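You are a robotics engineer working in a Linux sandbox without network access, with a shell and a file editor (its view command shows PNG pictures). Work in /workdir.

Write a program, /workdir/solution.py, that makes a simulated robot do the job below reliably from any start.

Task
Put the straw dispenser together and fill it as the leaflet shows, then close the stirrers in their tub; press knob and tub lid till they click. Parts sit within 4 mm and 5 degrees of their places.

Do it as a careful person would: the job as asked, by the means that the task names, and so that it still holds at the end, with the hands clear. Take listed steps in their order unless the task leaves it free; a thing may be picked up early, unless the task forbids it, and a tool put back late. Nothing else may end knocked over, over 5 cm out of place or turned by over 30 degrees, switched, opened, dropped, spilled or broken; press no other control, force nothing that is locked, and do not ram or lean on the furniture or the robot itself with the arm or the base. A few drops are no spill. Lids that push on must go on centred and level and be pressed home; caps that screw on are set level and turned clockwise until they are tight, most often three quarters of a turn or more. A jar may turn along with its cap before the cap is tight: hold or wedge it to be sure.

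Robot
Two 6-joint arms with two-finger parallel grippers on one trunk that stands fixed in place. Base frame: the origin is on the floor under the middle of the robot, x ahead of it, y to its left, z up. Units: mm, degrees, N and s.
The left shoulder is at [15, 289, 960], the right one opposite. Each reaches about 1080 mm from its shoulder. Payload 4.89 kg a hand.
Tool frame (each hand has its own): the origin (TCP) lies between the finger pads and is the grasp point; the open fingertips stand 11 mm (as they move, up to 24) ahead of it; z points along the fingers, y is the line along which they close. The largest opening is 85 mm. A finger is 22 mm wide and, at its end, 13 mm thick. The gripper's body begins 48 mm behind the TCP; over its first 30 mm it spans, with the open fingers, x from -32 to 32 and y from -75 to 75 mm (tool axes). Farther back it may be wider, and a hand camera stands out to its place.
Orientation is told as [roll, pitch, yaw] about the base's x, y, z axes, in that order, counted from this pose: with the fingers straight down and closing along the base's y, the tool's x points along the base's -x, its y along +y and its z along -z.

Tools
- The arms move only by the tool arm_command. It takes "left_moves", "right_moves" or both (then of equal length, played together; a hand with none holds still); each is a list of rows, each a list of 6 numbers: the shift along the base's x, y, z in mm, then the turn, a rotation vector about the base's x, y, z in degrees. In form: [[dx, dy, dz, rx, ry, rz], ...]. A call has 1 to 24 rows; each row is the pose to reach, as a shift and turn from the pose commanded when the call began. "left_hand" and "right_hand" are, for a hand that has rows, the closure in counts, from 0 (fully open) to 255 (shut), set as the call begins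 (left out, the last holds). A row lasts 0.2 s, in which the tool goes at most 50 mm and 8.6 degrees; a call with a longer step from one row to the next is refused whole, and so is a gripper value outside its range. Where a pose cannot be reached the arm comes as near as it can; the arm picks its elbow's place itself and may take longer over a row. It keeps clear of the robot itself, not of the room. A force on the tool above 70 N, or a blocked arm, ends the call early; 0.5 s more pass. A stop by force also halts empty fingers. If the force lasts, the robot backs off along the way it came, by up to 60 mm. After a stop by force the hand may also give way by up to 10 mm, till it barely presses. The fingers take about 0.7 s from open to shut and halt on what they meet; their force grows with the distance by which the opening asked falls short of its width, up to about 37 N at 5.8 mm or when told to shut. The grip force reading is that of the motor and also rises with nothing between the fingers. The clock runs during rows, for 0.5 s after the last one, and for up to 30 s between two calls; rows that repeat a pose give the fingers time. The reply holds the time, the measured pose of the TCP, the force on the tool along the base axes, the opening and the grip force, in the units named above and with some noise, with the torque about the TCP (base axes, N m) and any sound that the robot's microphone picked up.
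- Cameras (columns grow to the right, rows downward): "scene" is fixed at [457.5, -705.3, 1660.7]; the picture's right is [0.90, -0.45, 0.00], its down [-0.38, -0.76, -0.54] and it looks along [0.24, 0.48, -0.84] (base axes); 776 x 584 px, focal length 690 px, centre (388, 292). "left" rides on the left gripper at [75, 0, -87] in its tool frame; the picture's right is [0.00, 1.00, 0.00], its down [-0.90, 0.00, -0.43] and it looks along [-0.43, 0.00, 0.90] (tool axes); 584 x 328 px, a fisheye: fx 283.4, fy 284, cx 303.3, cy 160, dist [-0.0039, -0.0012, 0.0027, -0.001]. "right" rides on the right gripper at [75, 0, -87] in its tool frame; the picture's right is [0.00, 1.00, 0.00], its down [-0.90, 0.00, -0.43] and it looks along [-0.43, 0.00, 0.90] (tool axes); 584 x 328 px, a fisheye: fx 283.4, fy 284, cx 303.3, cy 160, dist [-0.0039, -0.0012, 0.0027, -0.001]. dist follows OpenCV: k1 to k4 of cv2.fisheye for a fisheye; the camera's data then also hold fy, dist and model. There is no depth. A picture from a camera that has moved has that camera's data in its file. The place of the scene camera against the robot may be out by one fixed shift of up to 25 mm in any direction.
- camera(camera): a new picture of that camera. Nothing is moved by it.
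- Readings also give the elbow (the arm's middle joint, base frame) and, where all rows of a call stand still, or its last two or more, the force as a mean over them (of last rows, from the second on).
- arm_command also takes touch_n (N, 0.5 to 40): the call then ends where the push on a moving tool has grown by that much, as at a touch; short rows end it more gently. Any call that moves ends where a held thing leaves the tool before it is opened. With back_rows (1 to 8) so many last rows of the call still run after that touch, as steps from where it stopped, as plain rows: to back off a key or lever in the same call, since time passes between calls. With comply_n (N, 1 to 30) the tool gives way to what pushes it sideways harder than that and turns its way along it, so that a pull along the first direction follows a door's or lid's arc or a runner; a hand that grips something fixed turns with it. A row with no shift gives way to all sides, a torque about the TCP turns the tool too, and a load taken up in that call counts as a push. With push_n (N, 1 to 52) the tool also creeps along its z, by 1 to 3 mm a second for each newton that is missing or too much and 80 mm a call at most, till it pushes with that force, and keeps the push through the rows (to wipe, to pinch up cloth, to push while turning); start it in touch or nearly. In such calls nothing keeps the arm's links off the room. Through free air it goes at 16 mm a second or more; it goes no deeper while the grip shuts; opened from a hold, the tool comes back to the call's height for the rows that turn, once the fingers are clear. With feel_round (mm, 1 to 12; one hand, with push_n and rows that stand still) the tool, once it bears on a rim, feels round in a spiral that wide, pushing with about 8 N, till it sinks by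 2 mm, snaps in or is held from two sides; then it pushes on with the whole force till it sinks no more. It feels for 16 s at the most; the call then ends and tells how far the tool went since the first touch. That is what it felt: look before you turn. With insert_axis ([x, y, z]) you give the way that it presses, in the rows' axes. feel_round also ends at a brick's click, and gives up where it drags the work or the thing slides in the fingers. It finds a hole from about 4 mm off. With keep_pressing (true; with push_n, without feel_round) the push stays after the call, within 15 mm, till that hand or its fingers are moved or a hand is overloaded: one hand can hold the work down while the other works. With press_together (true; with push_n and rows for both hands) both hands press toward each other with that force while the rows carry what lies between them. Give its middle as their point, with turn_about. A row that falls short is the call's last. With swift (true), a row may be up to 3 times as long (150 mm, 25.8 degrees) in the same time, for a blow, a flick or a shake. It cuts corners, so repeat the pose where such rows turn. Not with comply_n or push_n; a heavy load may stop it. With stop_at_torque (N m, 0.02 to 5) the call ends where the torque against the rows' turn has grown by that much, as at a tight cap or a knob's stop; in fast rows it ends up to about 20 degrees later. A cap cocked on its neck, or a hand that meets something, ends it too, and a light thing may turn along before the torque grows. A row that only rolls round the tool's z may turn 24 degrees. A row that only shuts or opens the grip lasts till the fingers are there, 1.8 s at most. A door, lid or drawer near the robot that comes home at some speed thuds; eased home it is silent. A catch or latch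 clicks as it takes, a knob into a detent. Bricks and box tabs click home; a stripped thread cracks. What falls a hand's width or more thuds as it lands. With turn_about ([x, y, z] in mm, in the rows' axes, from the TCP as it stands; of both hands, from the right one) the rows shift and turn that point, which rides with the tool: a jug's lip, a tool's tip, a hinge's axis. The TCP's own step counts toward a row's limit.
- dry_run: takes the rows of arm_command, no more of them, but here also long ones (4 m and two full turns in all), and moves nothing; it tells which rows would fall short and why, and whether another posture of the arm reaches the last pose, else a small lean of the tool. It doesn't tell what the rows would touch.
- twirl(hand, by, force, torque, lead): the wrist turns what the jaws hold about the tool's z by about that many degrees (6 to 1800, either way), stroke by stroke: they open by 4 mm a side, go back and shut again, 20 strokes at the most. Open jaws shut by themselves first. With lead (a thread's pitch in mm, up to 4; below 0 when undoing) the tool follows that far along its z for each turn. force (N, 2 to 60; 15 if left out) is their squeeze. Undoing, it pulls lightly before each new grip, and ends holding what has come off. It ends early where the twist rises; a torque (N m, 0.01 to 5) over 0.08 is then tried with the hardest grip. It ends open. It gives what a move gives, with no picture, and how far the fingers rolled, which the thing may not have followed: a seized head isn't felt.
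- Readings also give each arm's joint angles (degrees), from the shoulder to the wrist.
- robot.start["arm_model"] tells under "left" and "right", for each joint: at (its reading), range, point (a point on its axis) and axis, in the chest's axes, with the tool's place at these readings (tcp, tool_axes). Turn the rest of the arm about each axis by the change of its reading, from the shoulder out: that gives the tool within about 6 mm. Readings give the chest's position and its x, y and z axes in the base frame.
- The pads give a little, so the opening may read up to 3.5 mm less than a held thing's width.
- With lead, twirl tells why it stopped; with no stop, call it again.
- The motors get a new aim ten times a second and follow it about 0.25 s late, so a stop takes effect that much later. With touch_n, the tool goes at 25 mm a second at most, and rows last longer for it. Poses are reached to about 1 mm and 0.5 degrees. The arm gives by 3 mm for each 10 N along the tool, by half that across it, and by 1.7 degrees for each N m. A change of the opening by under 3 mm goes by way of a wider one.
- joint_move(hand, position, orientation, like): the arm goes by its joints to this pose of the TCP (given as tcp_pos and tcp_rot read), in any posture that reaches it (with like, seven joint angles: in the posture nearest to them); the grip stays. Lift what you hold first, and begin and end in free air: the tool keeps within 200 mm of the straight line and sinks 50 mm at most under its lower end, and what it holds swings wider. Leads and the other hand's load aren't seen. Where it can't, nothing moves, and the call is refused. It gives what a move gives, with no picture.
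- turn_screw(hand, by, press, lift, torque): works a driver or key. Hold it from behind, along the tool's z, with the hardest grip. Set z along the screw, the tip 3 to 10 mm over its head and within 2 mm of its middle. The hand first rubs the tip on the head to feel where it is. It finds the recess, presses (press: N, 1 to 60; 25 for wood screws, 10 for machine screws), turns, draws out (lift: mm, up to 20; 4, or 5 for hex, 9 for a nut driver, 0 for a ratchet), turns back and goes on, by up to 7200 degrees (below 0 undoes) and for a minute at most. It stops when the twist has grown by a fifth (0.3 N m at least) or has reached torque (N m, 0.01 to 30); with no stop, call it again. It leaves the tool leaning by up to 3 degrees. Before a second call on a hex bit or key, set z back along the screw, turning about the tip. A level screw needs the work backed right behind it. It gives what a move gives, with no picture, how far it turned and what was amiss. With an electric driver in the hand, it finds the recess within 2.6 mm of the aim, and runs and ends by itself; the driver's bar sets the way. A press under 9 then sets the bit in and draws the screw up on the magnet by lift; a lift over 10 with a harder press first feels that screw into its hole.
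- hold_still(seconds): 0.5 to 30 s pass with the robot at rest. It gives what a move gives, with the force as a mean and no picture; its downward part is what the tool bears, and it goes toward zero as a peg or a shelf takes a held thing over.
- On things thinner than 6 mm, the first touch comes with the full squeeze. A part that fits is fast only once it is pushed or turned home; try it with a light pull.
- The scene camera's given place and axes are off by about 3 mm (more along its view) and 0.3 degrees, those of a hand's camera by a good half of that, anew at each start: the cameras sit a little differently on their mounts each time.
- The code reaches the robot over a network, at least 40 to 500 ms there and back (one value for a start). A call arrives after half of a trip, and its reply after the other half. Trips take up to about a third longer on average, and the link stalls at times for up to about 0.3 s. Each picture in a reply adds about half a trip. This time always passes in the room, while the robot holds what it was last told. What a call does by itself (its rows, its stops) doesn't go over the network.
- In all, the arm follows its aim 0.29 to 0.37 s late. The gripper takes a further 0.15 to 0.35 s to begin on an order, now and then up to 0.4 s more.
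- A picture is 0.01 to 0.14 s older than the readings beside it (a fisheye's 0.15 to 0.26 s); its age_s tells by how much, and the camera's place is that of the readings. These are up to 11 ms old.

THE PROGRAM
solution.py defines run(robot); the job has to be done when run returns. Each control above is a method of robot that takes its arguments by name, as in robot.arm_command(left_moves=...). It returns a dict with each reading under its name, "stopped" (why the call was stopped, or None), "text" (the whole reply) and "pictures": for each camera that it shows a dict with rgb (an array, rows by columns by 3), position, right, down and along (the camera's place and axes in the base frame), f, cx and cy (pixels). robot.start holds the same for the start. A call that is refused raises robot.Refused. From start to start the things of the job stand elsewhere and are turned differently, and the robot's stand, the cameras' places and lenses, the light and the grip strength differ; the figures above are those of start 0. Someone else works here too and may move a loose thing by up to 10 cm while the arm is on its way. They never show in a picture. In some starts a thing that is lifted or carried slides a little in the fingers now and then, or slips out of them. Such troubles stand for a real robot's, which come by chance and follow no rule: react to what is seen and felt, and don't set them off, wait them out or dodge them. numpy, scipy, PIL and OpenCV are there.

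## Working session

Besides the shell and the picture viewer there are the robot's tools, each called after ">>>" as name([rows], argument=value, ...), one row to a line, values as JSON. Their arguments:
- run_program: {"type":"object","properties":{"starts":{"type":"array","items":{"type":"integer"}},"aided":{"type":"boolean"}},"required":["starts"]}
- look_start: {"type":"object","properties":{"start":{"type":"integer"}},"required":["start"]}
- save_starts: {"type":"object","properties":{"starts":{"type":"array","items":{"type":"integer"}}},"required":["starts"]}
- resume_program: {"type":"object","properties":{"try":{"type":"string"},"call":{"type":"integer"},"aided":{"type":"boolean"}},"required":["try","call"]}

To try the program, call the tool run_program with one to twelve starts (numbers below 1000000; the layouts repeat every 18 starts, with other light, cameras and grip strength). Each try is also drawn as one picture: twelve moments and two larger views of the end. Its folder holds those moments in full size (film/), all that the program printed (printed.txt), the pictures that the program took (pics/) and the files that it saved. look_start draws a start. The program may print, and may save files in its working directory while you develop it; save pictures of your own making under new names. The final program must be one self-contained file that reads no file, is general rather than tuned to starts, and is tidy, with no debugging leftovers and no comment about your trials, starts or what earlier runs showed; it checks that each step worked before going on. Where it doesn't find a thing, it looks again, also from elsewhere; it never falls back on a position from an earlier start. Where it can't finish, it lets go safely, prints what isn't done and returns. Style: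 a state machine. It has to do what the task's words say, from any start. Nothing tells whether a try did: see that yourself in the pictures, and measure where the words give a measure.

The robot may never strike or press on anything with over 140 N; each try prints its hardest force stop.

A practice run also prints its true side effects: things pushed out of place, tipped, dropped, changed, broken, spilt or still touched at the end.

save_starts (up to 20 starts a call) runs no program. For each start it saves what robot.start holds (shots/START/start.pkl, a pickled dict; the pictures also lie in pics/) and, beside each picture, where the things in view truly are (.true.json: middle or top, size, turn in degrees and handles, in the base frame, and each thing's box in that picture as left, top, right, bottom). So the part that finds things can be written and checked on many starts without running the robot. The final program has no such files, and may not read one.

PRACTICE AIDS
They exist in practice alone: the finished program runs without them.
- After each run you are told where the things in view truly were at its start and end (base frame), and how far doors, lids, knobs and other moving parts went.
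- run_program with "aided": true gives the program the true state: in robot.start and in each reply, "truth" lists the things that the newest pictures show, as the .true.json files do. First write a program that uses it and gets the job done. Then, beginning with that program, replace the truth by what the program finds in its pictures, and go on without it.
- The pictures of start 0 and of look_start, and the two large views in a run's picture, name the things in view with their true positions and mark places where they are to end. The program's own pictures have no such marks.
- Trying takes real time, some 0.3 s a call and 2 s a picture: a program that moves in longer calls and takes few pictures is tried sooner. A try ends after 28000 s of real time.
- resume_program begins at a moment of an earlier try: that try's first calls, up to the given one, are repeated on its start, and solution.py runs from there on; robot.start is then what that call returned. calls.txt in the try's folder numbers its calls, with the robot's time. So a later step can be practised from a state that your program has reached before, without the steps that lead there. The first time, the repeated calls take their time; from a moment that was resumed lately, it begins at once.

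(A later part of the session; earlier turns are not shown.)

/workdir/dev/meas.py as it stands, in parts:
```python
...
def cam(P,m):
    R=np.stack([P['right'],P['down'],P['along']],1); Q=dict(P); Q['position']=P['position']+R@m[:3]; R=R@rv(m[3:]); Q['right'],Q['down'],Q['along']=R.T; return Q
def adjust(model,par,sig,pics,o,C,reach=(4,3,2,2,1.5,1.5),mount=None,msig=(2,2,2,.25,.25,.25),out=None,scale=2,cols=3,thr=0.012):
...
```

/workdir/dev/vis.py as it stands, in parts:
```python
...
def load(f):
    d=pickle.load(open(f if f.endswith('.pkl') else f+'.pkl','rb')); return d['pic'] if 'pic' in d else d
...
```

View /workdir/v/a.png

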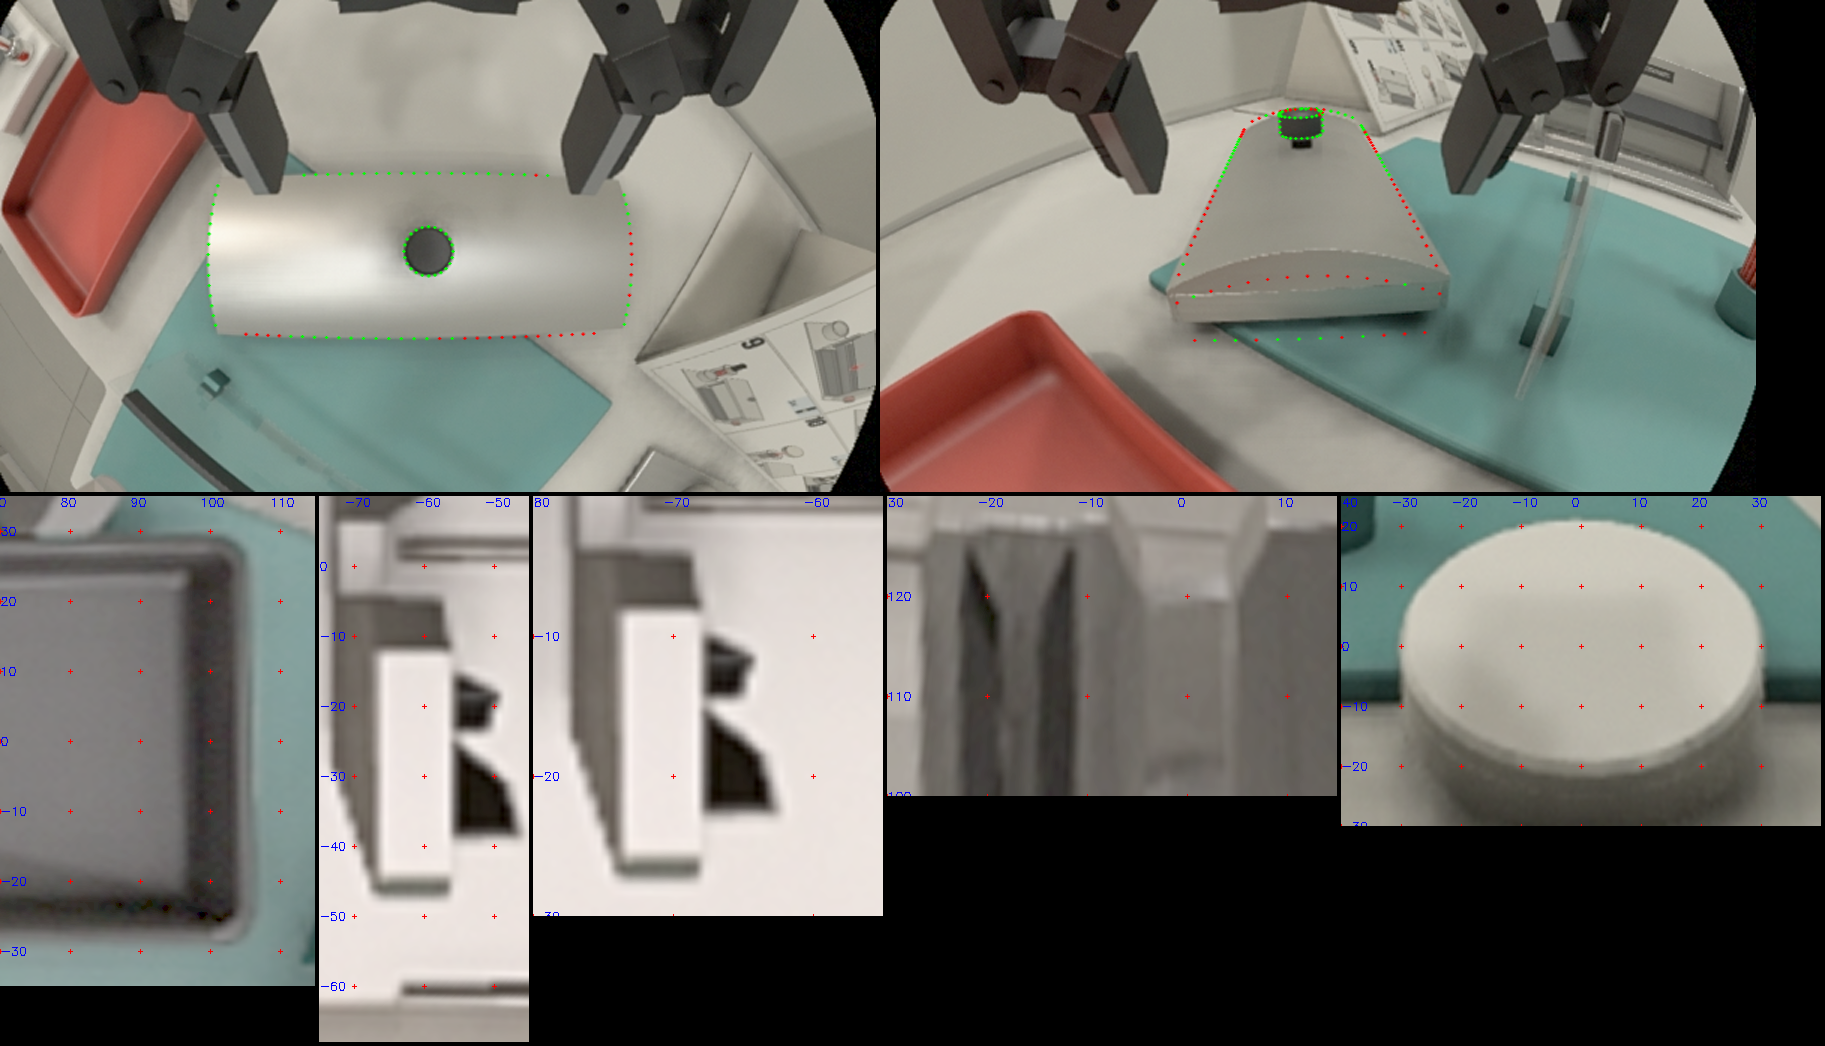

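```bash
mkdir -p /workdir/src; cd /workdir/src; cat > 10_geom.py <<'EOF'
import itertools

import cv2
import numpy as np
from scipy import fft
from scipy.spatial.transform import Rotation

TABLE = 740.0
BOARD = 748.0
X, Y, Z = np.eye(3)


class Trouble(Exception):
    """A step did not go as it should; the state machine decides what follows."""


# ---------------------------------------------------------------- poses (4 x 4, mm and degrees)

def shift(x=0.0, y=0.0, z=0.0):
    T = np.eye(4)
    T[:3, 3] = x, y, z
    return T


def turn(x=0.0, y=0.0, z=0.0):
    T = np.eye(4)
    T[:3, :3] = cv2.Rodrigues(np.radians([float(x), float(y), float(z)]))[0]
    return T


def twist(six):
    return shift(*six[:3]) @ turn(*six[3:])


def inv(T):
    U = np.eye(4)
    U[:3, :3] = T[:3, :3].T
    U[:3, 3] = -T[:3, :3].T @ T[:3, 3]
    return U


def place(T, points):
    return points @ T[:3, :3].T + T[:3, 3]


def norm(v):
    return np.linalg.norm(v, axis=-1)


def unit(v):
    v = np.asarray(v, float)
    return v / (norm(v)[..., None] + 1e-12)


def step_between(A, B):
    """Shift and rotation vector, in base axes, that take pose A to pose B."""
    rotation = Rotation.from_matrix(B[:3, :3] @ A[:3, :3].T).as_rotvec(degrees=True)
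    return np.r_[B[:3, 3] - A[:3, 3], rotation]


def stepped(T, step):
    U = turn(*step[3:]) @ T
    U[:3, 3] = T[:3, 3] + step[:3]
    return U


def apart(A, B):
    step = step_between(A, B)
    return norm(step[:3]), norm(step[3:])


def heading(T):
    return np.degrees(np.arctan2(T[1, 0], T[0, 0]))


def lean(T):
    return np.degrees(np.arccos(np.clip(T[2, 2], -1, 1)))


def raised(T, height):
    return shift(z=height) @ T


DOWN = turn(y=180)
EOF
cat > 20_shapes.py <<'EOF'


# ---------------------------------------------------------------- what the things look like
# An outline is a table with a row for each edge point: its place, the edge's direction,
# a point on the inner side, and the colour step expected inwards (zero: any step will do).

ANY = (0.0, 0.0, 0.0)
DARK = (-0.4, -0.3, -0.3)
LIGHT = (0.4, 0.3, 0.3)
RED = (1.0, -0.5, -0.5)
YELLOW = (0.5, 0.5, -1.0)


def edge_rows(points, directions, inside, colour):
    rows = np.empty((len(points), 12))
    rows[:, :3], rows[:, 3:6], rows[:, 6:9], rows[:, 9:] = points, directions, inside, colour
    return rows


def line(a, b, colour=ANY, inwards=(0, 0, 0), pitch=5.0):
    a, b = np.array(a, float), np.array(b, float)
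    count = max(2, int(norm(b - a) / pitch))
    points = a + (b - a) * ((np.arange(count) + 1) / (count + 1))[:, None]
    return edge_rows(points, unit(b - a), points + inwards, colour)


def circle(centre, radius, axis=Z, colour=ANY, pitch=3.0):
    u = unit(np.cross(axis, Y))
    v = np.cross(axis, u)
    angle = np.linspace(0, 2 * np.pi, max(12, int(2 * np.pi * radius / pitch)), endpoint=False)[:, None]
    points = centre + radius * (np.cos(angle) * u + np.sin(angle) * v)
    return edge_rows(points, np.cos(angle) * v - np.sin(angle) * u, centre, colour)


def barrel(a, b, radius, eye, colour=ANY, radius_b=None, pitch=4.0, ends=(True, True)):
    """Silhouette of a cylinder or cone from a to b."""
    a, b = np.array(a, float), np.array(b, float)
    radius_b = radius_b or radius
    axis = unit(b - a)
    slope = (radius_b - radius) / norm(b - a)
    along = (eye - a) @ axis
    across = eye - a - along * axis
    edges = [np.empty((0, 12))]
    cos = (radius + slope * along) / (norm(across) + 1e-6)
    if abs(cos) < 1:
        for side in (1, -1):
            out = cos * unit(across) + side * np.sqrt(1 - cos * cos) * np.cross(axis, unit(across))
            edges.append(line(a + radius * out, b + radius_b * out, colour, -out, pitch))
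    for centre, r, sign, wanted in ((a, radius, -1, ends[0]), (b, radius_b, 1, ends[1])):
        if wanted:
            rim = circle(centre, r, axis, colour, min(pitch, 3.0))
            wall_seen = np.sum((unit(rim[:, :3] - centre) - slope * axis) * (eye - rim[:, :3]), 1) > 0
            rim[:, 6:9] = (a + b) / 2
            edges.append(rim[wall_seen != (sign * (eye - centre) @ axis > 0)])
    return np.vstack(edges)


def block(low, high, eye, colour=ANY, pitch=5.0, corner=0.0):
    """Silhouette of a box."""
    bounds = np.array([low, high], float)
    seen = np.array([eye < bounds[0], eye > bounds[1]])
    edges = [np.empty((0, 12))]
    for k, m, n in itertools.product(range(3), range(2), range(2)):
        i, j = (k + 1) % 3, (k + 2) % 3
        if seen[m, i] != seen[n, j] and bounds[1, k] - bounds[0, k] > 2 * corner + 2:
            ends, inwards = np.empty((2, 3)), np.zeros(3)
            ends[:, k], ends[:, i], ends[:, j] = bounds[:, k] + [corner, -corner], bounds[m, i], bounds[n, j]
            inwards[i], inwards[j] = 1 - 2 * m, 1 - 2 * n
            edges.append(line(*ends, colour, inwards, pitch))
    return np.vstack(edges)


def case_outline(eye):
    """Origin: on the table under the middle of the roller; x to the knob, y to the back."""
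    edges = [line([-208, y, 6], [121, y, 6], pitch=7) for y in (-63.3, 61.9)]
    edges += [line([x, -63, 6], [x, 62, 6]) for x in (-208.8, 121.3)]
    edges += [line([-112, y, 124.5], [112, y, 124.5], pitch=7) for y in (52.7, 54.9)]
    edges += [circle([-173, 13, 37], r, pitch=5) for r in (24.1, 26.1)]
    edges.append(line([-112, 52.7, 77.8], [112, 52.7, 77.8], DARK, -Y - Z))
    if eye[1] > 16 - 0.55 * (eye[2] - 57):
        edges.append(line([-112, 16, 57], [112, 16, 57], DARK, Y))
    for side in (1, -1):
        mirror = np.array([side, 1, 1])
        pieces = [([112, 16, 57], [112, 52.7, 77.8], DARK, -side * X), ([118, 54.9, 6], [118, 54.9, 124.5])]
        for x in (112, 118):
            pieces += [([x, 8.5, 124.5], [x, 53, 124.5]), ([x, -26, 124.5], [x, -8.5, 124.5]),
                       ([x, -27.8, 6], [x, -27.8, 123]), ([x, -4.45, 41], [x, -4.45, 117]),
                       ([x, 4.45, 41], [x, 4.45, 117])]
        for y, out in ((-23.4, -1), (-11.8, 1)):
            x = 112 if (eye[1] - y) * out > 0 else 108
            pieces.append(([x, y, 38], [x, y, 117], DARK, -out * Y))
        edges += [line(mirror * a, mirror * b, *rest) for a, b, *rest in pieces]
    return np.vstack(edges)


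def case_solids():
    solids = [((-208.8, -63.3, 0), (121.3, 61.9, 6)), ((-118, 52.7, 0), (118, 54.9, 124.5))]
    for x, channel in ((-118, -112), (112, 108)):
        solids += [((x, -27.8, 0), (x + 6, -4.5, 124)), ((x, 4.5, 0), (x + 6, 54.9, 124.5)),
                   ((x, -5, 0), (x + 6, 5, 40.4)), ((channel, -23.4, 36), (channel + 4, -11.8, 118))]
    ramp = shift(0, 16, 57) @ turn(x=29.5)
    return solids + [((-112, 0, -6), (112, 42, 0), ramp), ((-191, -5, 0), (-155, 31, 37))]


def trough_outline(eye):
    return block((-103.5, -28.2, 0.5), (103.5, 28.2, 16.5), eye, DARK, corner=6)


def roller_outline(eye):
    return np.vstack([barrel(-108.6 * X, 108.6 * X, 14.8, eye, DARK),
                      barrel(113 * X, 132 * X, 3.9, eye, ANY, pitch=3, ends=(False, False)),
                      barrel(-121 * X, -112 * X, 3.9, eye, ANY, pitch=3, ends=(False, False))])


def knob_outline(eye):
    """The bore opens towards -x."""
    edges = [barrel(-6.6 * X, 7.4 * X, 15, eye, RED, pitch=2)]
    for x in (-6.6, 7.4):
        rim = circle(x * X, 15, X, RED, 2)
        rim[:, 6:9] = rim[:, :3] * [0, 1, 1]
        faces = np.sum(rim[:, 6:9] * (eye - rim[:, :3]), 1) > 0
        edges = [edges[0][np.abs(edges[0][:, 0] - x) > 0.01]] + edges[1:] + [rim[faces]]
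    dark = barrel(-11.6 * X, 11 * X, 15, eye, DARK, pitch=2.5)
    return np.vstack(edges + [dark[np.abs(dark[:, 0] - 0.4) > 8]])


def window_outline(eye):
    return block((-99.7, -2.9, 72), (99.7, 2.9, 83), eye, DARK, pitch=3)


def straw_outline(eye):
    return barrel(-98.5 * X, 98.5 * X, 5, eye, YELLOW)


def cover_outline(eye):
    edges = [barrel(35 * Z, 46 * Z, 11.8, eye, DARK, pitch=1.5)]
    across = np.linspace(-0.9, 0.9, 19)
    for side in (1, -1):
        low = 0 if eye[1] * side > 46 else 11.5
        edges.append(line([-121, 46 * side, low], [121, 46 * side, low]))
        arch = np.c_[np.full(19, 121.5 * side), 46 * across, 25 - 13.5 * across ** 2]
        edges.append(edge_rows(arch, unit(np.c_[0 * across, np.full(19, 46), -27 * across]), 0, ANY))
        if eye[0] * side > 122:
            edges.append(line([121.5 * side, -46, 0], [121.5 * side, 46, 0]))
    return np.vstack(edges)


def tub_outline(eye):
    return np.vstack([barrel(0 * Z, 114 * Z, 20.7, eye, radius_b=25.2, ends=(False, False)),
                      circle(118 * Z, 25.8, pitch=2), circle(0.5 * Z, 20.7, pitch=4)])


def bundle_outline(eye):
    rows = barrel(18 * Z, 114 * Z, 11.8, eye, RED, pitch=2.5, ends=(False, True))
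    return rows[(rows[:, 2] < 40) | (rows[:, 2] > 74)]


def lid_outline(eye):
    return circle(12 * Z, 29.2, Z, LIGHT)


def leaflet_outline(eye):
    """Origin: the middle of its foot; x away from the robot."""
    top = np.array([138.0, 0, 263])
    edges = [line(-210 * Y + Z, 210 * Y + Z), line(top - 210 * Y, top + 210 * Y)]
    return np.vstack(edges + [line(y * Y, top + y * Y) for y in (-210, 210)])


def box(low, high, frame=np.eye(4)):
    """A solid: the pose of its middle and its half sizes."""
    low, high = np.array(low, float), np.array(high, float)
    return frame @ shift(*(low + high) / 2), (high - low) / 2


def round_solids(radius, low, high, frame=np.eye(4)):
    half = 0.92 * radius, 0.39 * radius
    return [((-half[0], -half[1], low), (half[0], half[1], high), frame @ turn(z=angle)) for angle in (0, 45, 90, 135)]


def wire(solids, pitch):
    """Points along the edges of solids."""
    points = []
    for frame, half in solids:
        for k, a, b in itertools.product(range(3), (-1, 1), (-1, 1)):
            run = np.linspace(-1, 1, int(2 * half[k] / pitch) + 2)
            points.append(place(frame, np.roll(np.c_[run, a + 0 * run, b + 0 * run], k, 1) * half))
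    return np.unique(np.vstack(points).round(1), axis=0)


class Shape:
    def __init__(self, outline, solids, rest=0.0, period=360, hides_itself=False):
        self.outline = outline
        self.solids = [box(*solid) for solid in solids]
        self.points = wire(self.solids, 12)
        self.rest = rest            # height of the origin over what the thing lies on
        self.period = period        # turn about z after which it looks the same; 0: round
        self.hides_itself = hides_itself

    def solids_at(self, T):
        return [(T @ frame, half) for frame, half in self.solids]


LYING = turn(y=90)
SHAPES = {
    "case": Shape(case_outline, case_solids(), hides_itself=True),
    "trough": Shape(trough_outline, [((-104, -29, 0), (104, 29, 2)), ((-104, -29, 0), (104, -26, 17)),
                                     ((-104, 26, 0), (104, 29, 17)), ((-104, -29, 0), (-101, 29, 17)),
                                     ((101, -29, 0), (104, 29, 17))], period=180),
    "roller": Shape(roller_outline, round_solids(15, -108.6, 108.6, LYING) + [((-122, -3, -3), (134, 3, 3))], 19),
    "knob": Shape(knob_outline, round_solids(15, -12, 12, LYING), 16.5),
    "window": Shape(window_outline, [((-111, -1.5, 0), (111, 1.5, 83)), ((-100, -3, 72), (100, 3, 83))], period=180),
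    "straw": Shape(straw_outline, [((-98.5, -4.5, -4.5), (98.5, 4.5, 4.5))], 19, 180),
    "cover": Shape(cover_outline, [((-121.5, -46, 0), (121.5, 46, 13)), ((-121.5, -36, 0), (121.5, 36, 19)),
                                   ((-121.5, -22, 0), (121.5, 22, 24.5))] + round_solids(12, 35, 46), period=180),
    "tub": Shape(tub_outline, round_solids(23, 0, 60) + round_solids(26, 60, 118), period=0),
    "bundle": Shape(bundle_outline, round_solids(12, 0, 114), period=0),
    "lid": Shape(lid_outline, round_solids(29.5, 0, 12), period=0),
    "leaflet": Shape(leaflet_outline, [((0, -212, 0), (60, 212, 299), turn(y=27.7))]),
}


def fingertip(opening):
    """How far the fingertips stand ahead of the TCP."""
    return np.sqrt(57.2 ** 2 - (opening / 2 - 5.5) ** 2) - 32.7


def hand_solids(opening):
    """The gripper in its tool frame."""
    gap, tip = opening / 2, fingertip(opening)
    link = np.degrees(np.arcsin((gap - 5.5) / 57.2))
    finger = [((-11, gap, tip - 38), (11, gap + 6.5, tip)), ((-11, gap + 6, tip - 40), (11, gap + 13, tip - 6)),
              ((-13, gap + 2, tip - 57), (13, gap + 31, tip - 41)), ((-13, 59, -93), (13, 76, -35)),
              ((-19, -7, -6), (19, 7, 58), shift(0, 13, -81) @ turn(x=-link))]
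    solids = [(side @ frame, half) for side in (np.eye(4), turn(z=180)) for frame, half in (box(*b) for b in finger)]
    body = [((-16, -22, -100), (16, 22, -49)), ((-20, -60, -100), (20, 60, -75)), ((-55, -18, -122), (-30, 18, -83)),
            ((-14, -17, -27), (14, 17, -1), shift(75, 0, -87) @ turn(y=-25.5))]
    return solids + [box(*b) for b in body + round_solids(38, -145, -99)]
EOF
cat > 30_vision.py <<'EOF'


# ---------------------------------------------------------------- seeing

def sample(image, uv):
    uv = (uv - 0.5).astype(np.float32)
    return cv2.remap(image, uv[..., 0], uv[..., 1], cv2.INTER_LINEAR, borderMode=cv2.BORDER_REPLICATE)


def hidden(points, eye, solids):
    """Which points have one of the solids between them and the eye."""
    result = np.zeros(len(points), bool)
    for frame, half in solids:
        local = inv(frame)
        start = place(local, points)
        ray = place(local, eye) - start + 1e-9
        enter, leave = (0.6 - half - start) / ray, (half - 0.6 - start) / ray
        near, far = np.minimum(enter, leave).max(1), np.maximum(enter, leave).min(1)
        result |= (far > np.maximum(near, 0)) & (near < 1)
    return result


class Lens:
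    """What is learnt about a hand camera: the colour of white and the error of its mount."""

    def __init__(self):
        self.white = None
        self.mount = np.zeros(6)
        self.certainty = np.diag(1 / np.array([2, 2, 2, 0.25, 0.25, 0.25]) ** 2)


class View:
    """A hand camera's picture, with the parts that the gripper hides masked."""

    def __init__(self, picture, lens, tool, opening, others=()):
        self.lens, self.tool, self.others = lens, tool, list(others)
        self.given = shift(*picture["position"])
        self.given[:3, :3] = np.c_[picture["right"], picture["down"], picture["along"]]
        self.focal = np.array([picture["f"], picture.get("fy", picture["f"])])
        self.centre = np.array([picture["cx"], picture["cy"]])
        self.dist = np.r_[np.asarray(picture["dist"])[::-1], 1]
        rgb = picture["rgb"].astype(np.float32)
        self.free = self.unmasked(rgb.shape[:2], opening)
        if lens.white is None:
            pixels = rgb[self.free > 0]
            low, high = np.percentile(pixels.sum(1), [72, 92])
            lens.white = np.median(pixels[(pixels.sum(1) >= low) & (pixels.sum(1) <= high)], 0)
        self.image = cv2.GaussianBlur(rgb / lens.white, (0, 0), 0.6)

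    @property
    def frame(self):
        return self.given @ twist(self.lens.mount)

    def project(self, points):
        local = place(inv(self.frame), points)
        radius = np.hypot(local[..., 0], local[..., 1]) + 1e-9
        angle = np.minimum(np.arctan2(radius, local[..., 2]), 1.5)
        return self.centre + self.focal * local[..., :2] * (angle * np.polyval(self.dist, angle ** 2) / radius)[..., None]

    def unmasked(self, size, opening):
        rows, columns = np.mgrid[:size[0], :size[1]]
        free = (norm((np.dstack([columns, rows]) - self.centre) / self.focal) < 0.97).astype(np.uint8)
        for solid in hand_solids(opening)[:11]:
            uv = self.project(place(self.tool, wire([solid], 12)))
            cv2.fillConvexPoly(free, cv2.convexHull(uv.astype(np.int32)), 0)
        return cv2.erode(free, np.ones((11, 11), np.uint8), borderValue=0).astype(np.float32)

    def edges(self, shape, T, blockers=()):
        """The outline of a shape at pose T as far as this view can show it, in base coordinates."""
        eye = self.frame[:3, 3]
        rows = shape.outline(place(inv(T), eye))
        rows = np.c_[place(T, rows[:, :3]), rows[:, 3:6] @ T[:3, :3].T, place(T, rows[:, 6:9]), rows[:, 9:]]
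        solids = list(blockers) + self.others + (shape.solids_at(T) if shape.hides_itself else [])
        clear = sample(self.free, self.project(rows[None, :, :3]))[0] > 0.9
        end_on = norm(np.cross(rows[:, 3:6], unit(rows[:, :3] - eye))) < 0.25
        return rows[clear & ~end_on & ~hidden(rows[:, :3], eye, solids)]

    def normals(self, rows):
        """Picture points of edge rows with their tangents and inward normals."""
        uv = self.project(rows[..., :3])
        tangent = unit(self.project(rows[..., :3] + 0.1 * rows[..., 3:6]) - uv)
        normal = tangent[..., ::-1] * [-1, 1]
        inwards = np.sum((self.project(rows[..., :3] + 0.1 * unit(rows[..., 6:9] - rows[..., :3])) - uv) * normal, -1)
        return uv, tangent, normal * np.where(inwards < 0, -1, 1)[..., None]


def response(step, colour):
    """How well steps in the picture agree with the expected colour steps."""
    return np.where(np.any(colour != 0, -1), np.sum(step * colour, -1), norm(step) / np.sqrt(3))


def match_edges(view, rows, reach):
    """For each edge point the offset, in pixels along its normal, of the likeliest step, and its strength."""
    uv, tangent, normal = view.normals(rows)
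    offsets = np.arange(-reach - 1, reach + 1.01, 0.25)
    across = uv[:, None] + offsets[:, None] * normal[:, None]
    profile = np.mean([sample(view.image, across + k * tangent[:, None]) for k in (-1.5, 0, 1.5)], 0)
    slope = response(profile[:, 4:] - profile[:, :-4], rows[:, None, 9:]) / (0.3 + 0.7 * profile.mean((1, 2))[:, None])
    offsets = offsets[3:-3]
    before, here, after = slope[:, :-2], slope[:, 1:-1], slope[:, 2:]
    peak = (here >= after) & (here > before) & (here > 0.012)
    merit = np.where(peak, np.sqrt(np.abs(here)) * np.exp(-(offsets / reach) ** 2), 0)
    best = np.arange(len(rows)), merit.argmax(1)
    offset = offsets[best[1]] + 0.125 * (before - after)[best] / np.minimum((before - 2 * here + after)[best], -1e-9)
    return uv, normal, np.where(peak[best], offset, reach), np.where(peak[best], here[best], 0)


class Fit:
    def __init__(self, pose, share, count, spread):
        self.pose, self.share, self.count, self.spread = pose, share, count, spread


def refine(shape, guess, views, play, blockers=(), reaches=(5, 3.5, 2.5, 2, 1.5, 1.5), start=None, calibrate=False):
    """Fit a shape's pose to the edges in some views. play: how far each of its six freedoms may be off.
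    With calibrate, the mounts of the cameras are fitted along with it."""
    lenses = list({id(view.lens): view.lens for view in views}.values()) if calibrate else []
    mounts = [lens.mount.copy() for lens in lenses]
    prior = np.zeros((6 + 6 * len(lenses),) * 2)
    prior[:6, :6] = np.diag(1 / np.maximum(play, 1e-3) ** 2)
    for k, lens in enumerate(lenses, 1):
        prior[6 * k:6 * k + 6, 6 * k:6 * k + 6] = lens.certainty
    T = guess if start is None else start
    for reach in reaches:
        error = np.concatenate([step_between(np.eye(4), inv(guess) @ T)] + [a.mount - b for a, b in zip(lenses, mounts)])
        information, pull, agreeing, count = prior.copy(), -prior @ error, 0, 0
        for view in views:
            rows = view.edges(shape, T, blockers)
            if not len(rows):
                continue
            uv, normal, offset, strength = match_edges(view, rows, reach)
            slope = np.stack([np.sum((view.project(rows[:, :3] + 0.1 * e) - uv) * normal, 1) for e in np.eye(3)], 1) * 10
            jacobian = np.zeros((len(rows), len(prior)))
            movers = [(0, T, 1)] + [(6 * k, view.frame, -1) for k, lens in enumerate(lenses, 1) if lens is view.lens]
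            for column, frame, sign in movers:
                torque = np.radians(np.cross(rows[:, :3] - frame[:3, 3], slope))
                jacobian[:, column:column + 6] = sign * np.c_[slope @ frame[:3, :3], torque @ frame[:3, :3]]
            weight = np.minimum(strength / 0.06, 1) / (1 + (offset / (0.3 * reach)) ** 2)
            information += jacobian.T @ (jacobian * weight[:, None])
            pull += jacobian.T @ (offset * weight)
            agreeing += np.sum((np.abs(offset) < 0.9) * np.minimum(strength / 0.025, 1))
            count += len(rows)
        change = np.linalg.solve(information, pull)
        T = T @ twist(change[:6])
        for k, lens in enumerate(lenses, 1):
            lens.mount = lens.mount + change[6 * k:6 * k + 6]
    covariance = np.linalg.inv(information)
    for k, lens in enumerate(lenses, 1):
        lens.certainty = np.linalg.inv(covariance[6 * k:6 * k + 6, 6 * k:6 * k + 6])
    return Fit(T, agreeing / max(count, 1), count, np.sqrt(np.diag(covariance))[:6])


def scatter(shape, guess, views, play, blockers=(), pivot=np.eye(4)):
    """Try many poses around a guess, closing in on the one whose outline lies best on edges."""
    random = np.random.default_rng(0)
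    best, play = np.zeros(6), np.asarray(play, float)
    for width, blur, tries in ((1.0, 4.0, 1500), (0.35, 2.5, 500), (0.15, 1.5, 400), (0.06, 1.0, 300)):
        trials = best + random.normal(size=(tries, 6)) * play * width
        trials[0] = best
        frame = guess @ pivot
        spin = frame[:3, :3] @ Rotation.from_rotvec(trials[:, 3:], degrees=True).as_matrix()
        score = -0.02 * np.sum((trials / np.maximum(play, 1e-3)) ** 2, 1)
        for view in views:
            rows = view.edges(shape, frame @ twist(best) @ inv(pivot), blockers)
            rows = rows[::len(rows) // 90 + 1]
            if not len(rows):
                continue
            back = inv(frame @ twist(best))
            origin = place(frame, trials[:, :3])[:, None]
            local = place(back, rows[:, :3]), rows[:, 3:6] @ back[:3, :3].T, place(back, rows[:, 6:9])
            moved = [vectors @ spin.transpose(0, 2, 1) for vectors in local]
            uv, _, normal = view.normals(np.concatenate([moved[0] + origin, moved[1], moved[2] + origin], -1))
            image = cv2.GaussianBlur(view.image, (0, 0), 0.6 * blur)
            inner, outer = sample(image, uv + blur * normal), sample(image, uv - blur * normal)
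            contrast = response(inner - outer, rows[:, 9:]) / (0.3 + 0.35 * (inner + outer).mean(-1))
            score += np.mean(np.tanh(contrast / 0.25) * sample(view.free, uv), 1) / len(views)
        best = trials[score.argmax()]
    return guess @ pivot @ twist(best) @ inv(pivot)


def search(shape, views, height, region, attitude=np.eye(4), yaws=None, keep=3, cell=2.5):
    """Look for a shape anywhere in a region (x0, x1, y0, y1), its origin at the given height.
    The outline is slid over views from above; returns (score, pose), the best first."""
    rows = shape.outline(place(inv(attitude), 2000 * Z))
    points, inside = place(attitude, rows[:, :3]), place(attitude, rows[:, 6:9])
    normal = np.cross(rows[:, 3:6] @ attitude[:3, :3].T, Z)
    level = norm(normal) > 0.4
    normal = unit(normal) * np.where(np.sum(normal * (inside - points), 1) < 0, -1, 1)[:, None]
    points, normal, colours = points[level], normal[level], rows[level, 9:]
    radius = norm(points[:, :2]).max()
    low = np.array(region[::2]) - radius - 4 * cell
    size = [fft.next_fast_len(int(n)) for n in (np.array(region[1::2]) + radius + 4 * cell - low) / cell]
    ground = np.stack(np.meshgrid(*(a + cell * np.arange(n) for a, n in zip(low, size)), indexing="ij"), -1)
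    kinds = np.c_[np.round(points[:, 2] / max(12, np.ptp(points[:, 2]) / 8)), colours]
    layers = []
    for kind in np.unique(kinds, axis=0):
        members = (kinds == kind).all(1)
        plane = np.dstack([ground, np.full(size, height + points[members, 2].mean())])
        total, weights = 0, 1e-3
        for view in views:
            uv = view.project(plane)
            flat = cv2.GaussianBlur(sample(view.image, uv), (0, 0), 0.8)
            dx, dy = np.gradient(flat, axis=(0, 1))
            gradient = (dx + 1j * dy) / (0.3 + 0.7 * flat.mean(-1, keepdims=True))
            if kind[1:].any():
                field = gradient @ kind[1:]
                field = field / (np.abs(field) + 0.05)
            else:
                field = np.mean(gradient ** 2, -1)
                field = field / (np.abs(field) + 0.02 ** 2)
            ray = view.frame[:3, 3] - plane
            weight = sample(view.free, uv) * (np.abs(ray[..., 2]) / norm(ray)) ** 6
            total, weights = total + weight * field, weights + weight
        layers.append((members, 1 if kind[1:].any() else 2, fft.fft2((total / weights).astype(np.complex64))))
    if yaws is None:
        yaws = np.arange(0, shape.period, np.degrees(min(2.2 * cell / radius, 0.2))) if shape.period else [0.0]
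    best, best_yaw = np.full(size, -1.0), np.zeros(size)
    for yaw in yaws:
        spin, spectrum = np.exp(1j * np.radians(yaw)), 0
        for members, power, layer in layers:
            spots = (points[members, 0] + 1j * points[members, 1]) * spin / cell
            kernel = np.zeros(size, np.complex64)
            np.add.at(kernel, (np.round(spots.real).astype(int), np.round(spots.imag).astype(int)),
                      ((normal[members, 0] + 1j * normal[members, 1]) * spin) ** power)
            spectrum = spectrum + layer * fft.fft2(kernel).conj()
        score = fft.ifft2(spectrum).real / len(points)
        best_yaw[score > best] = yaw
        best = np.maximum(best, score)
    best[((ground < region[::2]) | (ground > region[1::2])).any(-1)] = -1
    found = []
    for _ in range(keep):
        peak = np.unravel_index(best.argmax(), size)
        T = shift(*ground[peak], height) @ turn(z=best_yaw[peak]) @ attitude
        found.append((best[peak], T))
        offset = (ground - ground[peak]) @ turn(z=best_yaw[peak])[:2, :2]
        best[(np.abs(offset) < np.maximum(0.9 * np.abs(points[:, :2]).max(0), 9)).all(-1)] = -1
    return found
EOF
cat > 40_arm.py <<'EOF'


# ---------------------------------------------------------------- arms

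JOINT_RANGE = np.array([[-170, 170], [-95, 112], [14, 164], [-66, 273], [20, 160], [-175, 175]], float)
SHOULDER = np.array([60.0, -420.0, 960.0])
MIRRORS = {"right": np.eye(4), "left": np.diag([1.0, -1, 1, 1])}


def joints_for(side, T):
    """Joint angles (elbow up, wrist over the tool) for a tool pose; None out of reach."""
    T = MIRRORS[side] @ T
    x, z = T[:3, 0], T[:3, 2]
    wrist = T[:3, 3] - 242 * z - SHOULDER
    distance = np.hypot(*wrist[:2])
    if distance < 200:
        return None
    pan = np.arctan2(wrist[1], wrist[0]) - np.arcsin(134 / distance)
    ahead, aside = np.array([np.cos(pan), np.sin(pan), 0]), np.array([-np.sin(pan), np.cos(pan), 0])
    link = unit(np.cross(z, aside))
    out, up = (wrist - 100 * link) @ ahead, (wrist - 100 * link)[2]
    cos = (out ** 2 + up ** 2 - 425 ** 2 - 392 ** 2) / (2 * 425 * 392)
    if abs(cos) > 1:
        return None
    elbow = np.arccos(cos)
    lift = np.arctan2(out, up) - np.arctan2(392 * np.sin(elbow), 425 + 392 * cos)
    q = np.degrees([pan, lift, elbow, lift + elbow + np.arctan2(link[2], link @ ahead),
                    np.arccos(z @ aside), np.arctan2(np.cross(x, link) @ z, -link @ x)])
    return q if np.all((q > JOINT_RANGE[:, 0] + 2) & (q < JOINT_RANGE[:, 1] - 2)) else None


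def arm_frames(side, q):
    """Frames at the elbow, the three wrist joints and the tool."""
    elbow = shift(*SHOULDER) @ turn(z=q[0]) @ turn(y=q[1]) @ shift(0, 7, 425)
    first = elbow @ turn(y=q[2]) @ shift(z=392)
    second = first @ turn(y=-q[3]) @ shift(y=127)
    third = second @ shift(x=100) @ turn(x=90 - q[4])
    tool = third @ turn(z=-q[5]) @ shift(z=-242) @ DOWN
    return [MIRRORS[side] @ frame @ MIRRORS[side] for frame in (elbow, first, second, third, tool)]


def arm_balls(side, q):
    """Centres and radii of balls that hold the forearm and the wrist."""
    elbow, first, second, third, _ = arm_frames(side, q)
    outward = MIRRORS[side][1, 1] * Y
    chains = [(elbow[:3, 3], first[:3, 3], 9, 48), (place(first, -20 * outward), second[:3, 3], 5, 46),
              (place(second, -25 * X), third[:3, 3], 4, 46), (place(third, 25 * Z), place(third, -85 * Z), 4, 44)]
    return np.vstack([np.c_[np.linspace(a, b, n), np.full(n, r)] for a, b, n, r in chains])


def paced(poses, speed, spin=7.0):
    """Rows along a chain of poses: at most speed mm and spin degrees each, easing in and out."""
    steps = [step_between(a, b) for a, b in zip(poses, poses[1:])]
    lengths = np.array([max(norm(s[:3]) / speed, norm(s[3:]) / spin) + 1e-6 for s in steps])
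    marks = np.r_[0, np.cumsum(lengths)]
    count = int(np.ceil(marks[-1])) + (2 if speed > 12 and marks[-1] > 0.5 else 0)
    rates = np.minimum(1, np.minimum(np.arange(count) + 1, count - np.arange(count)) / 3 + (speed <= 12))
    while rates.sum() < marks[-1]:
        rates = np.insert(rates, count // 2, 1)
    rows = []
    for mark in np.cumsum(rates) / rates.sum() * marks[-1]:
        k = min(np.searchsorted(marks, mark) - 1, len(steps) - 1)
        rows.append(stepped(poses[k], steps[k] * (mark - marks[k]) / lengths[k]))
    return rows


class Arm:
    """One arm with its gripper and camera."""

    def __init__(self, cell, side):
        self.cell, self.side = cell, side
        self.lens = Lens()
        self.aim = self.tool
        self.load = None            # name of the held thing
        self.grasp = None           # the tool's pose in that thing's frame

    def reading(self, name):
        return self.cell.readings[f"{self.side}_{name}"]

    @property
    def tool(self):
        T = shift(*self.reading("tcp_pos"))
        T[:3, :3] = Rotation.from_euler("xyz", self.reading("tcp_rot"), degrees=True).as_matrix()
        return T @ DOWN

    @property
    def opening(self):
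        return float(np.clip(self.reading("opening"), 0, 85))

    @property
    def joints(self):
        return np.delete(self.reading("joint angles"), 2)

    @property
    def force(self):
        return np.array(self.cell.readings.get(f"{self.side}_mean force", self.reading("ft_force")))

    def send(self, poses, width=None, **options):
        """One call. Returns why it was cut short, or None."""
        options[f"{self.side}_moves"] = [step_between(self.aim, T).tolist() for T in poses]
        if width is not None:
            options[f"{self.side}_hand"] = int(np.clip(round(255 - 3 * width), 0, 255))
        reply = self.cell.call("arm_command", **options)
        short = "short" in reply["text"] and not reply["stopped"]
        self.aim = self.tool if reply["stopped"] or short else poses[-1]
        return reply["stopped"] or ("fell short" if short else None)

    def follow(self, poses, speed=45, spin=7.0, width=None, rest=0):
        rows = paced([self.aim] + poses, speed, spin)
        rows += rows[-1:] * rest
        for k in range(0, len(rows), 24):
            stopped = self.send(rows[k:k + 24], width)
            if stopped:
                raise Trouble(f"the {self.side} arm was stopped: {stopped}")

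    def settle(self, T, within=0.3):
        """Trim the aim until the measured pose is T."""
        for _ in range(5):
            error = step_between(self.tool, T)
            if norm(error[:3]) < within and norm(error[3:]) < 0.6 * within:
                return
            self.follow([stepped(self.aim, error)], 10, rest=2)
            self.aim = T

    def grip(self, width):
        self.send([self.aim] * 2, width)

    def look(self):
        picture = self.cell.robot.camera(camera=self.side)["pictures"][self.side]
        return View(picture, self.lens, self.tool, self.opening)
EOF
cat > /workdir/dev/build.sh <<'EOF'
#!/bin/bash
# build.sh [extra files]: src/* plus extras -> solution.py
cd /workdir; cat src/*.py "$@" > solution.py; python3 -m py_compile solution.py && wc -l solution.py
EOF
chmod +x /workdir/dev/build.sh
cat > /workdir/dev/lib.py <<'EOF'
import glob,pickle,json,sys,os
exec(''.join(open(f).read() for f in sorted(glob.glob('/workdir/src/*.py'))))
np.set_printoptions(precision=2,suppress=True,linewidth=170)
CAM=shift(75,0,-87); CAM[:3,:3]=np.array([[0,1,0],[-0.903,0,-0.4297],[-0.4297,0,0.903]]).T
def oldview(f,lens,opening=85):
    P=pickle.load(open(f+'.pkl','rb'))['pic']; G=shift(*P['position']); G[:3,:3]=np.c_[P['right'],P['down'],P['along']]
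    return View(P,lens,G@inv(CAM),opening)
def draw(view,items,scale=1.5,blockers=()):
    im=np.clip(view.image[...,::-1]*0.8,0,1)**0.7*255; im=im*(0.75+0.25*view.free[...,None]); im[...,0]+=20*(1-view.free)
    im=cv2.resize(np.clip(im,0,255).astype(np.uint8),None,fx=scale,fy=scale,interpolation=cv2.INTER_CUBIC)
    for sh,T in items:
        rows=view.edges(sh,T,blockers)
        if not len(rows): continue
        uv,n,d,s=match_edges(view,rows,1.5)
        for p,dd,ss in zip(uv,d,s): cv2.circle(im,(int(p[0]*scale*8-4),int(p[1]*scale*8-4)),7,(0,255,0) if ss>0 and abs(dd)<0.9 else (0,0,255),-1,cv2.LINE_AA,3)
    return np.ascontiguousarray(im[::-1,::-1])
def grid(ims,cols,out='/workdir/v/a.png'):
    H=max(i.shape[0] for i in ims); W=max(i.shape[1] for i in ims); M=np.zeros((H*(-(-len(ims)//cols)),W*cols,3),np.uint8)
    for k,i in enumerate(ims): M[k//cols*H:k//cols*H+i.shape[0],k%cols*W:k%cols*W+i.shape[1]]=i
    cv2.imwrite(out,M)
def fmt(T):
    e=Rotation.from_matrix(T[:3,:3]).as_euler('xyz',degrees=True); return '[%.1f %.1f %.1f|%.1f %.1f %.1f]'%(*T[:3,3],*e)
EOF
cat > /tmp/a.py <<'EOF'
exec(open('/workdir/dev/lib.py').read())
import time
for side in ('left','right'):
    T=shift(600,100*(1 if side=='left' else -1),900)@turn(z=40)@turn(y=20)@DOWN
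    q=joints_for(side,T); print(q,apart(arm_frames(side,q)[-1],T))
R=Lens(); L=Lens(); d='/workdir/runs/004_start4/'
V=[oldview(d+n,R) for n in 'top top2 topk topr'.split()]
t=time.time(); f=search(SHAPES['case'],V[:1],740,(450,850,-300,100)); print(time.time()-t,[(round(s,2),fmt(T)) for s,T in f])
t=time.time(); F=refine(SHAPES['case'],f[0][1],V,[5,5,0,0,0,3],calibrate=True); print(time.time()-t,fmt(F.pose),F.share,F.count,F.spread,R.mount,np.sqrt(np.diag(np.linalg.inv(R.certainty))))
ims=[draw(V[0],[(SHAPES['case'],F.pose)],1.2)]
d='/workdir/runs/005_start4/'
for name,pics,lens,z,reg,play in [('roller','rtop',R,767,(600,800,-550,-350),[5,5,1,0,1,3]),('knob','ktop',R,764.5,(450,600,-550,-350),[5,5,1,0,1,5]),('trough','ttop',R,745,(700,900,-600,-400),[5,5,4,4,3,3]),('straw','rtop',R,767,(500,700,-550,-350),[5,5,1,0,1,3]),
  ('window','wtop',L,748,(550,750,100,300),[5,5,0,0,0,3]),('cover','ctop',L,745,(700,900,100,300),[5,5,4,4,3,3]),('tub','tubtop',L,748,(400,600,200,400),[5,5,0,0,0,0]),('lid','tubtop',L,746,(400,600,50,250),[5,5,3,10,10,0]),('bundle','wside',L,748,(400,600,100,300),[5,5,0,0,0,0])]:
    v=[oldview(d+n,lens) for n in pics.split()]; S=SHAPES[name]
    t=time.time(); f=search(S,v,z,reg); t1=time.time(); T=scatter(S,f[0][1],v,play); t2=time.time(); F=refine(S,f[0][1],v,play,start=T)
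    print(name,'%.2f %.2f %.2f'%(t1-t,t2-t1,time.time()-t2),[round(s,2) for s,_ in f],fmt(f[0][1]),fmt(F.pose),round(F.share,2),F.count,F.spread)
    if name!='straw': ims.append(draw(v[0],[(S,F.pose)],1.2))
grid(ims,3)
EOF
python3 /tmp/a.py
```

```text
[ 12.13  28.46  89.61 105.47  74.34  50.39] (np.float64(1.038410909836274e-10), np.float64(1.1663867348822133e-14))
[ 20.85  34.42  78.18  93.63  96.44 -18.07] (np.float64(1.0057893230438913e-10), np.float64(1.0652193785048712e-14))
2.6355319023132324 [(np.float64(0.47), '[575.7 -76.8 740.0|0.0 0.0 -172.5]'), (np.float64(0.35), '[585.7 -141.8 740.0|0.0 0.0 7.3]'), (np.float64(0.28), '[610.7 68.2 740.0|0.0 0.0 -179.7]')]
0.18906712532043457 [576.9 -74.7 740.0|0.0 -0.0 -172.9] 0.8226925153975172 1723 [0.08 0.04 0.   0.   0.   0.03] [ 1.07 -1.65 -0.51 -0.12 -0.19  0.22] [0.18 0.19 0.13 0.05 0.04 0.03]
roller 0.28 0.13 0.02 [np.float64(0.46), np.float64(0.4), np.float64(0.24)] [680.7 -449.3 767.0|0.0 0.0 -92.0] [680.3 -450.2 765.8|0.0 0.1 -91.1] 0.85 126 [0.82 0.11 0.55 0.   0.84 0.13]
knob 0.04 0.21 0.02 [np.float64(0.66), np.float64(0.46), np.float64(0.45)] [499.8 -452.7 764.5|0.0 0.0 91.7] [498.2 -453.7 764.4|-0.0 0.1 88.8] 0.72 86 [0.18 0.16 0.75 0.   0.85 0.55]
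trough 0.06 0.15 0.02 [np.float64(0.7), np.float64(0.38), np.float64(0.32)] [822.6 -522.4 745.0|0.0 0.0 21.0] [823.9 -520.1 746.0|0.8 2.3 20.3] 0.9 83 [0.87 0.5  0.44 2.21 1.21 0.17]
straw 0.05 0.10 0.02 [np.float64(0.85), np.float64(0.85), np.float64(0.84)] [606.4 -456.1 767.0|0.0 0.0 89.5] [606.4 -455.3 766.1|0.0 -0.1 88.8] 0.99 110 [0.8  0.15 0.59 0.   0.96 0.21]
window 0.05 0.11 0.02 [np.float64(0.56), np.float64(0.55), np.float64(0.38)] [697.8 225.3 748.0|0.0 0.0 126.4] [698.9 225.8 748.0|0.0 -0.0 127.1] 0.57 128 [0.94 0.11 0.   0.   0.   0.15]
cover 0.15 0.15 0.02 [np.float64(0.64), np.float64(0.31), np.float64(0.25)] [789.1 231.6 745.0|0.0 0.0 125.2] [787.8 229.8 747.2|-0.5 -1.9 123.7] 0.63 162 [0.18 0.27 0.52 0.4  0.23 0.26]
tub 0.01 0.10 0.02 [np.float64(0.61), np.float64(0.34), np.float64(0.31)] [469.2 311.7 748.0|0.0 0.0 0.0] [469.1 309.9 748.0|-0.0 -0.0 -0.0] 0.95 113 [0.12 0.12 0.   0.   0.   0.  ]
lid 0.01 0.10 0.01 [np.float64(0.72), np.float64(0.37), np.float64(0.35)] [460.8 138.3 746.0|0.0 0.0 0.0] [462.8 135.8 744.6|0.5 -14.1 -0.1] 1.0 61 [0.62 1.36 1.75 1.07 1.17 0.  ]
bundle 0.01 0.11 0.02 [np.float64(0.77), np.float64(0.65), np.float64(0.35)] [528.2 203.2 748.0|0.0 0.0 0.0] [529.6 203.9 748.0|0.0 0.0 -0.0] 0.7 64 [0.23 0.11 0.   0.   0.   0.  ]
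```

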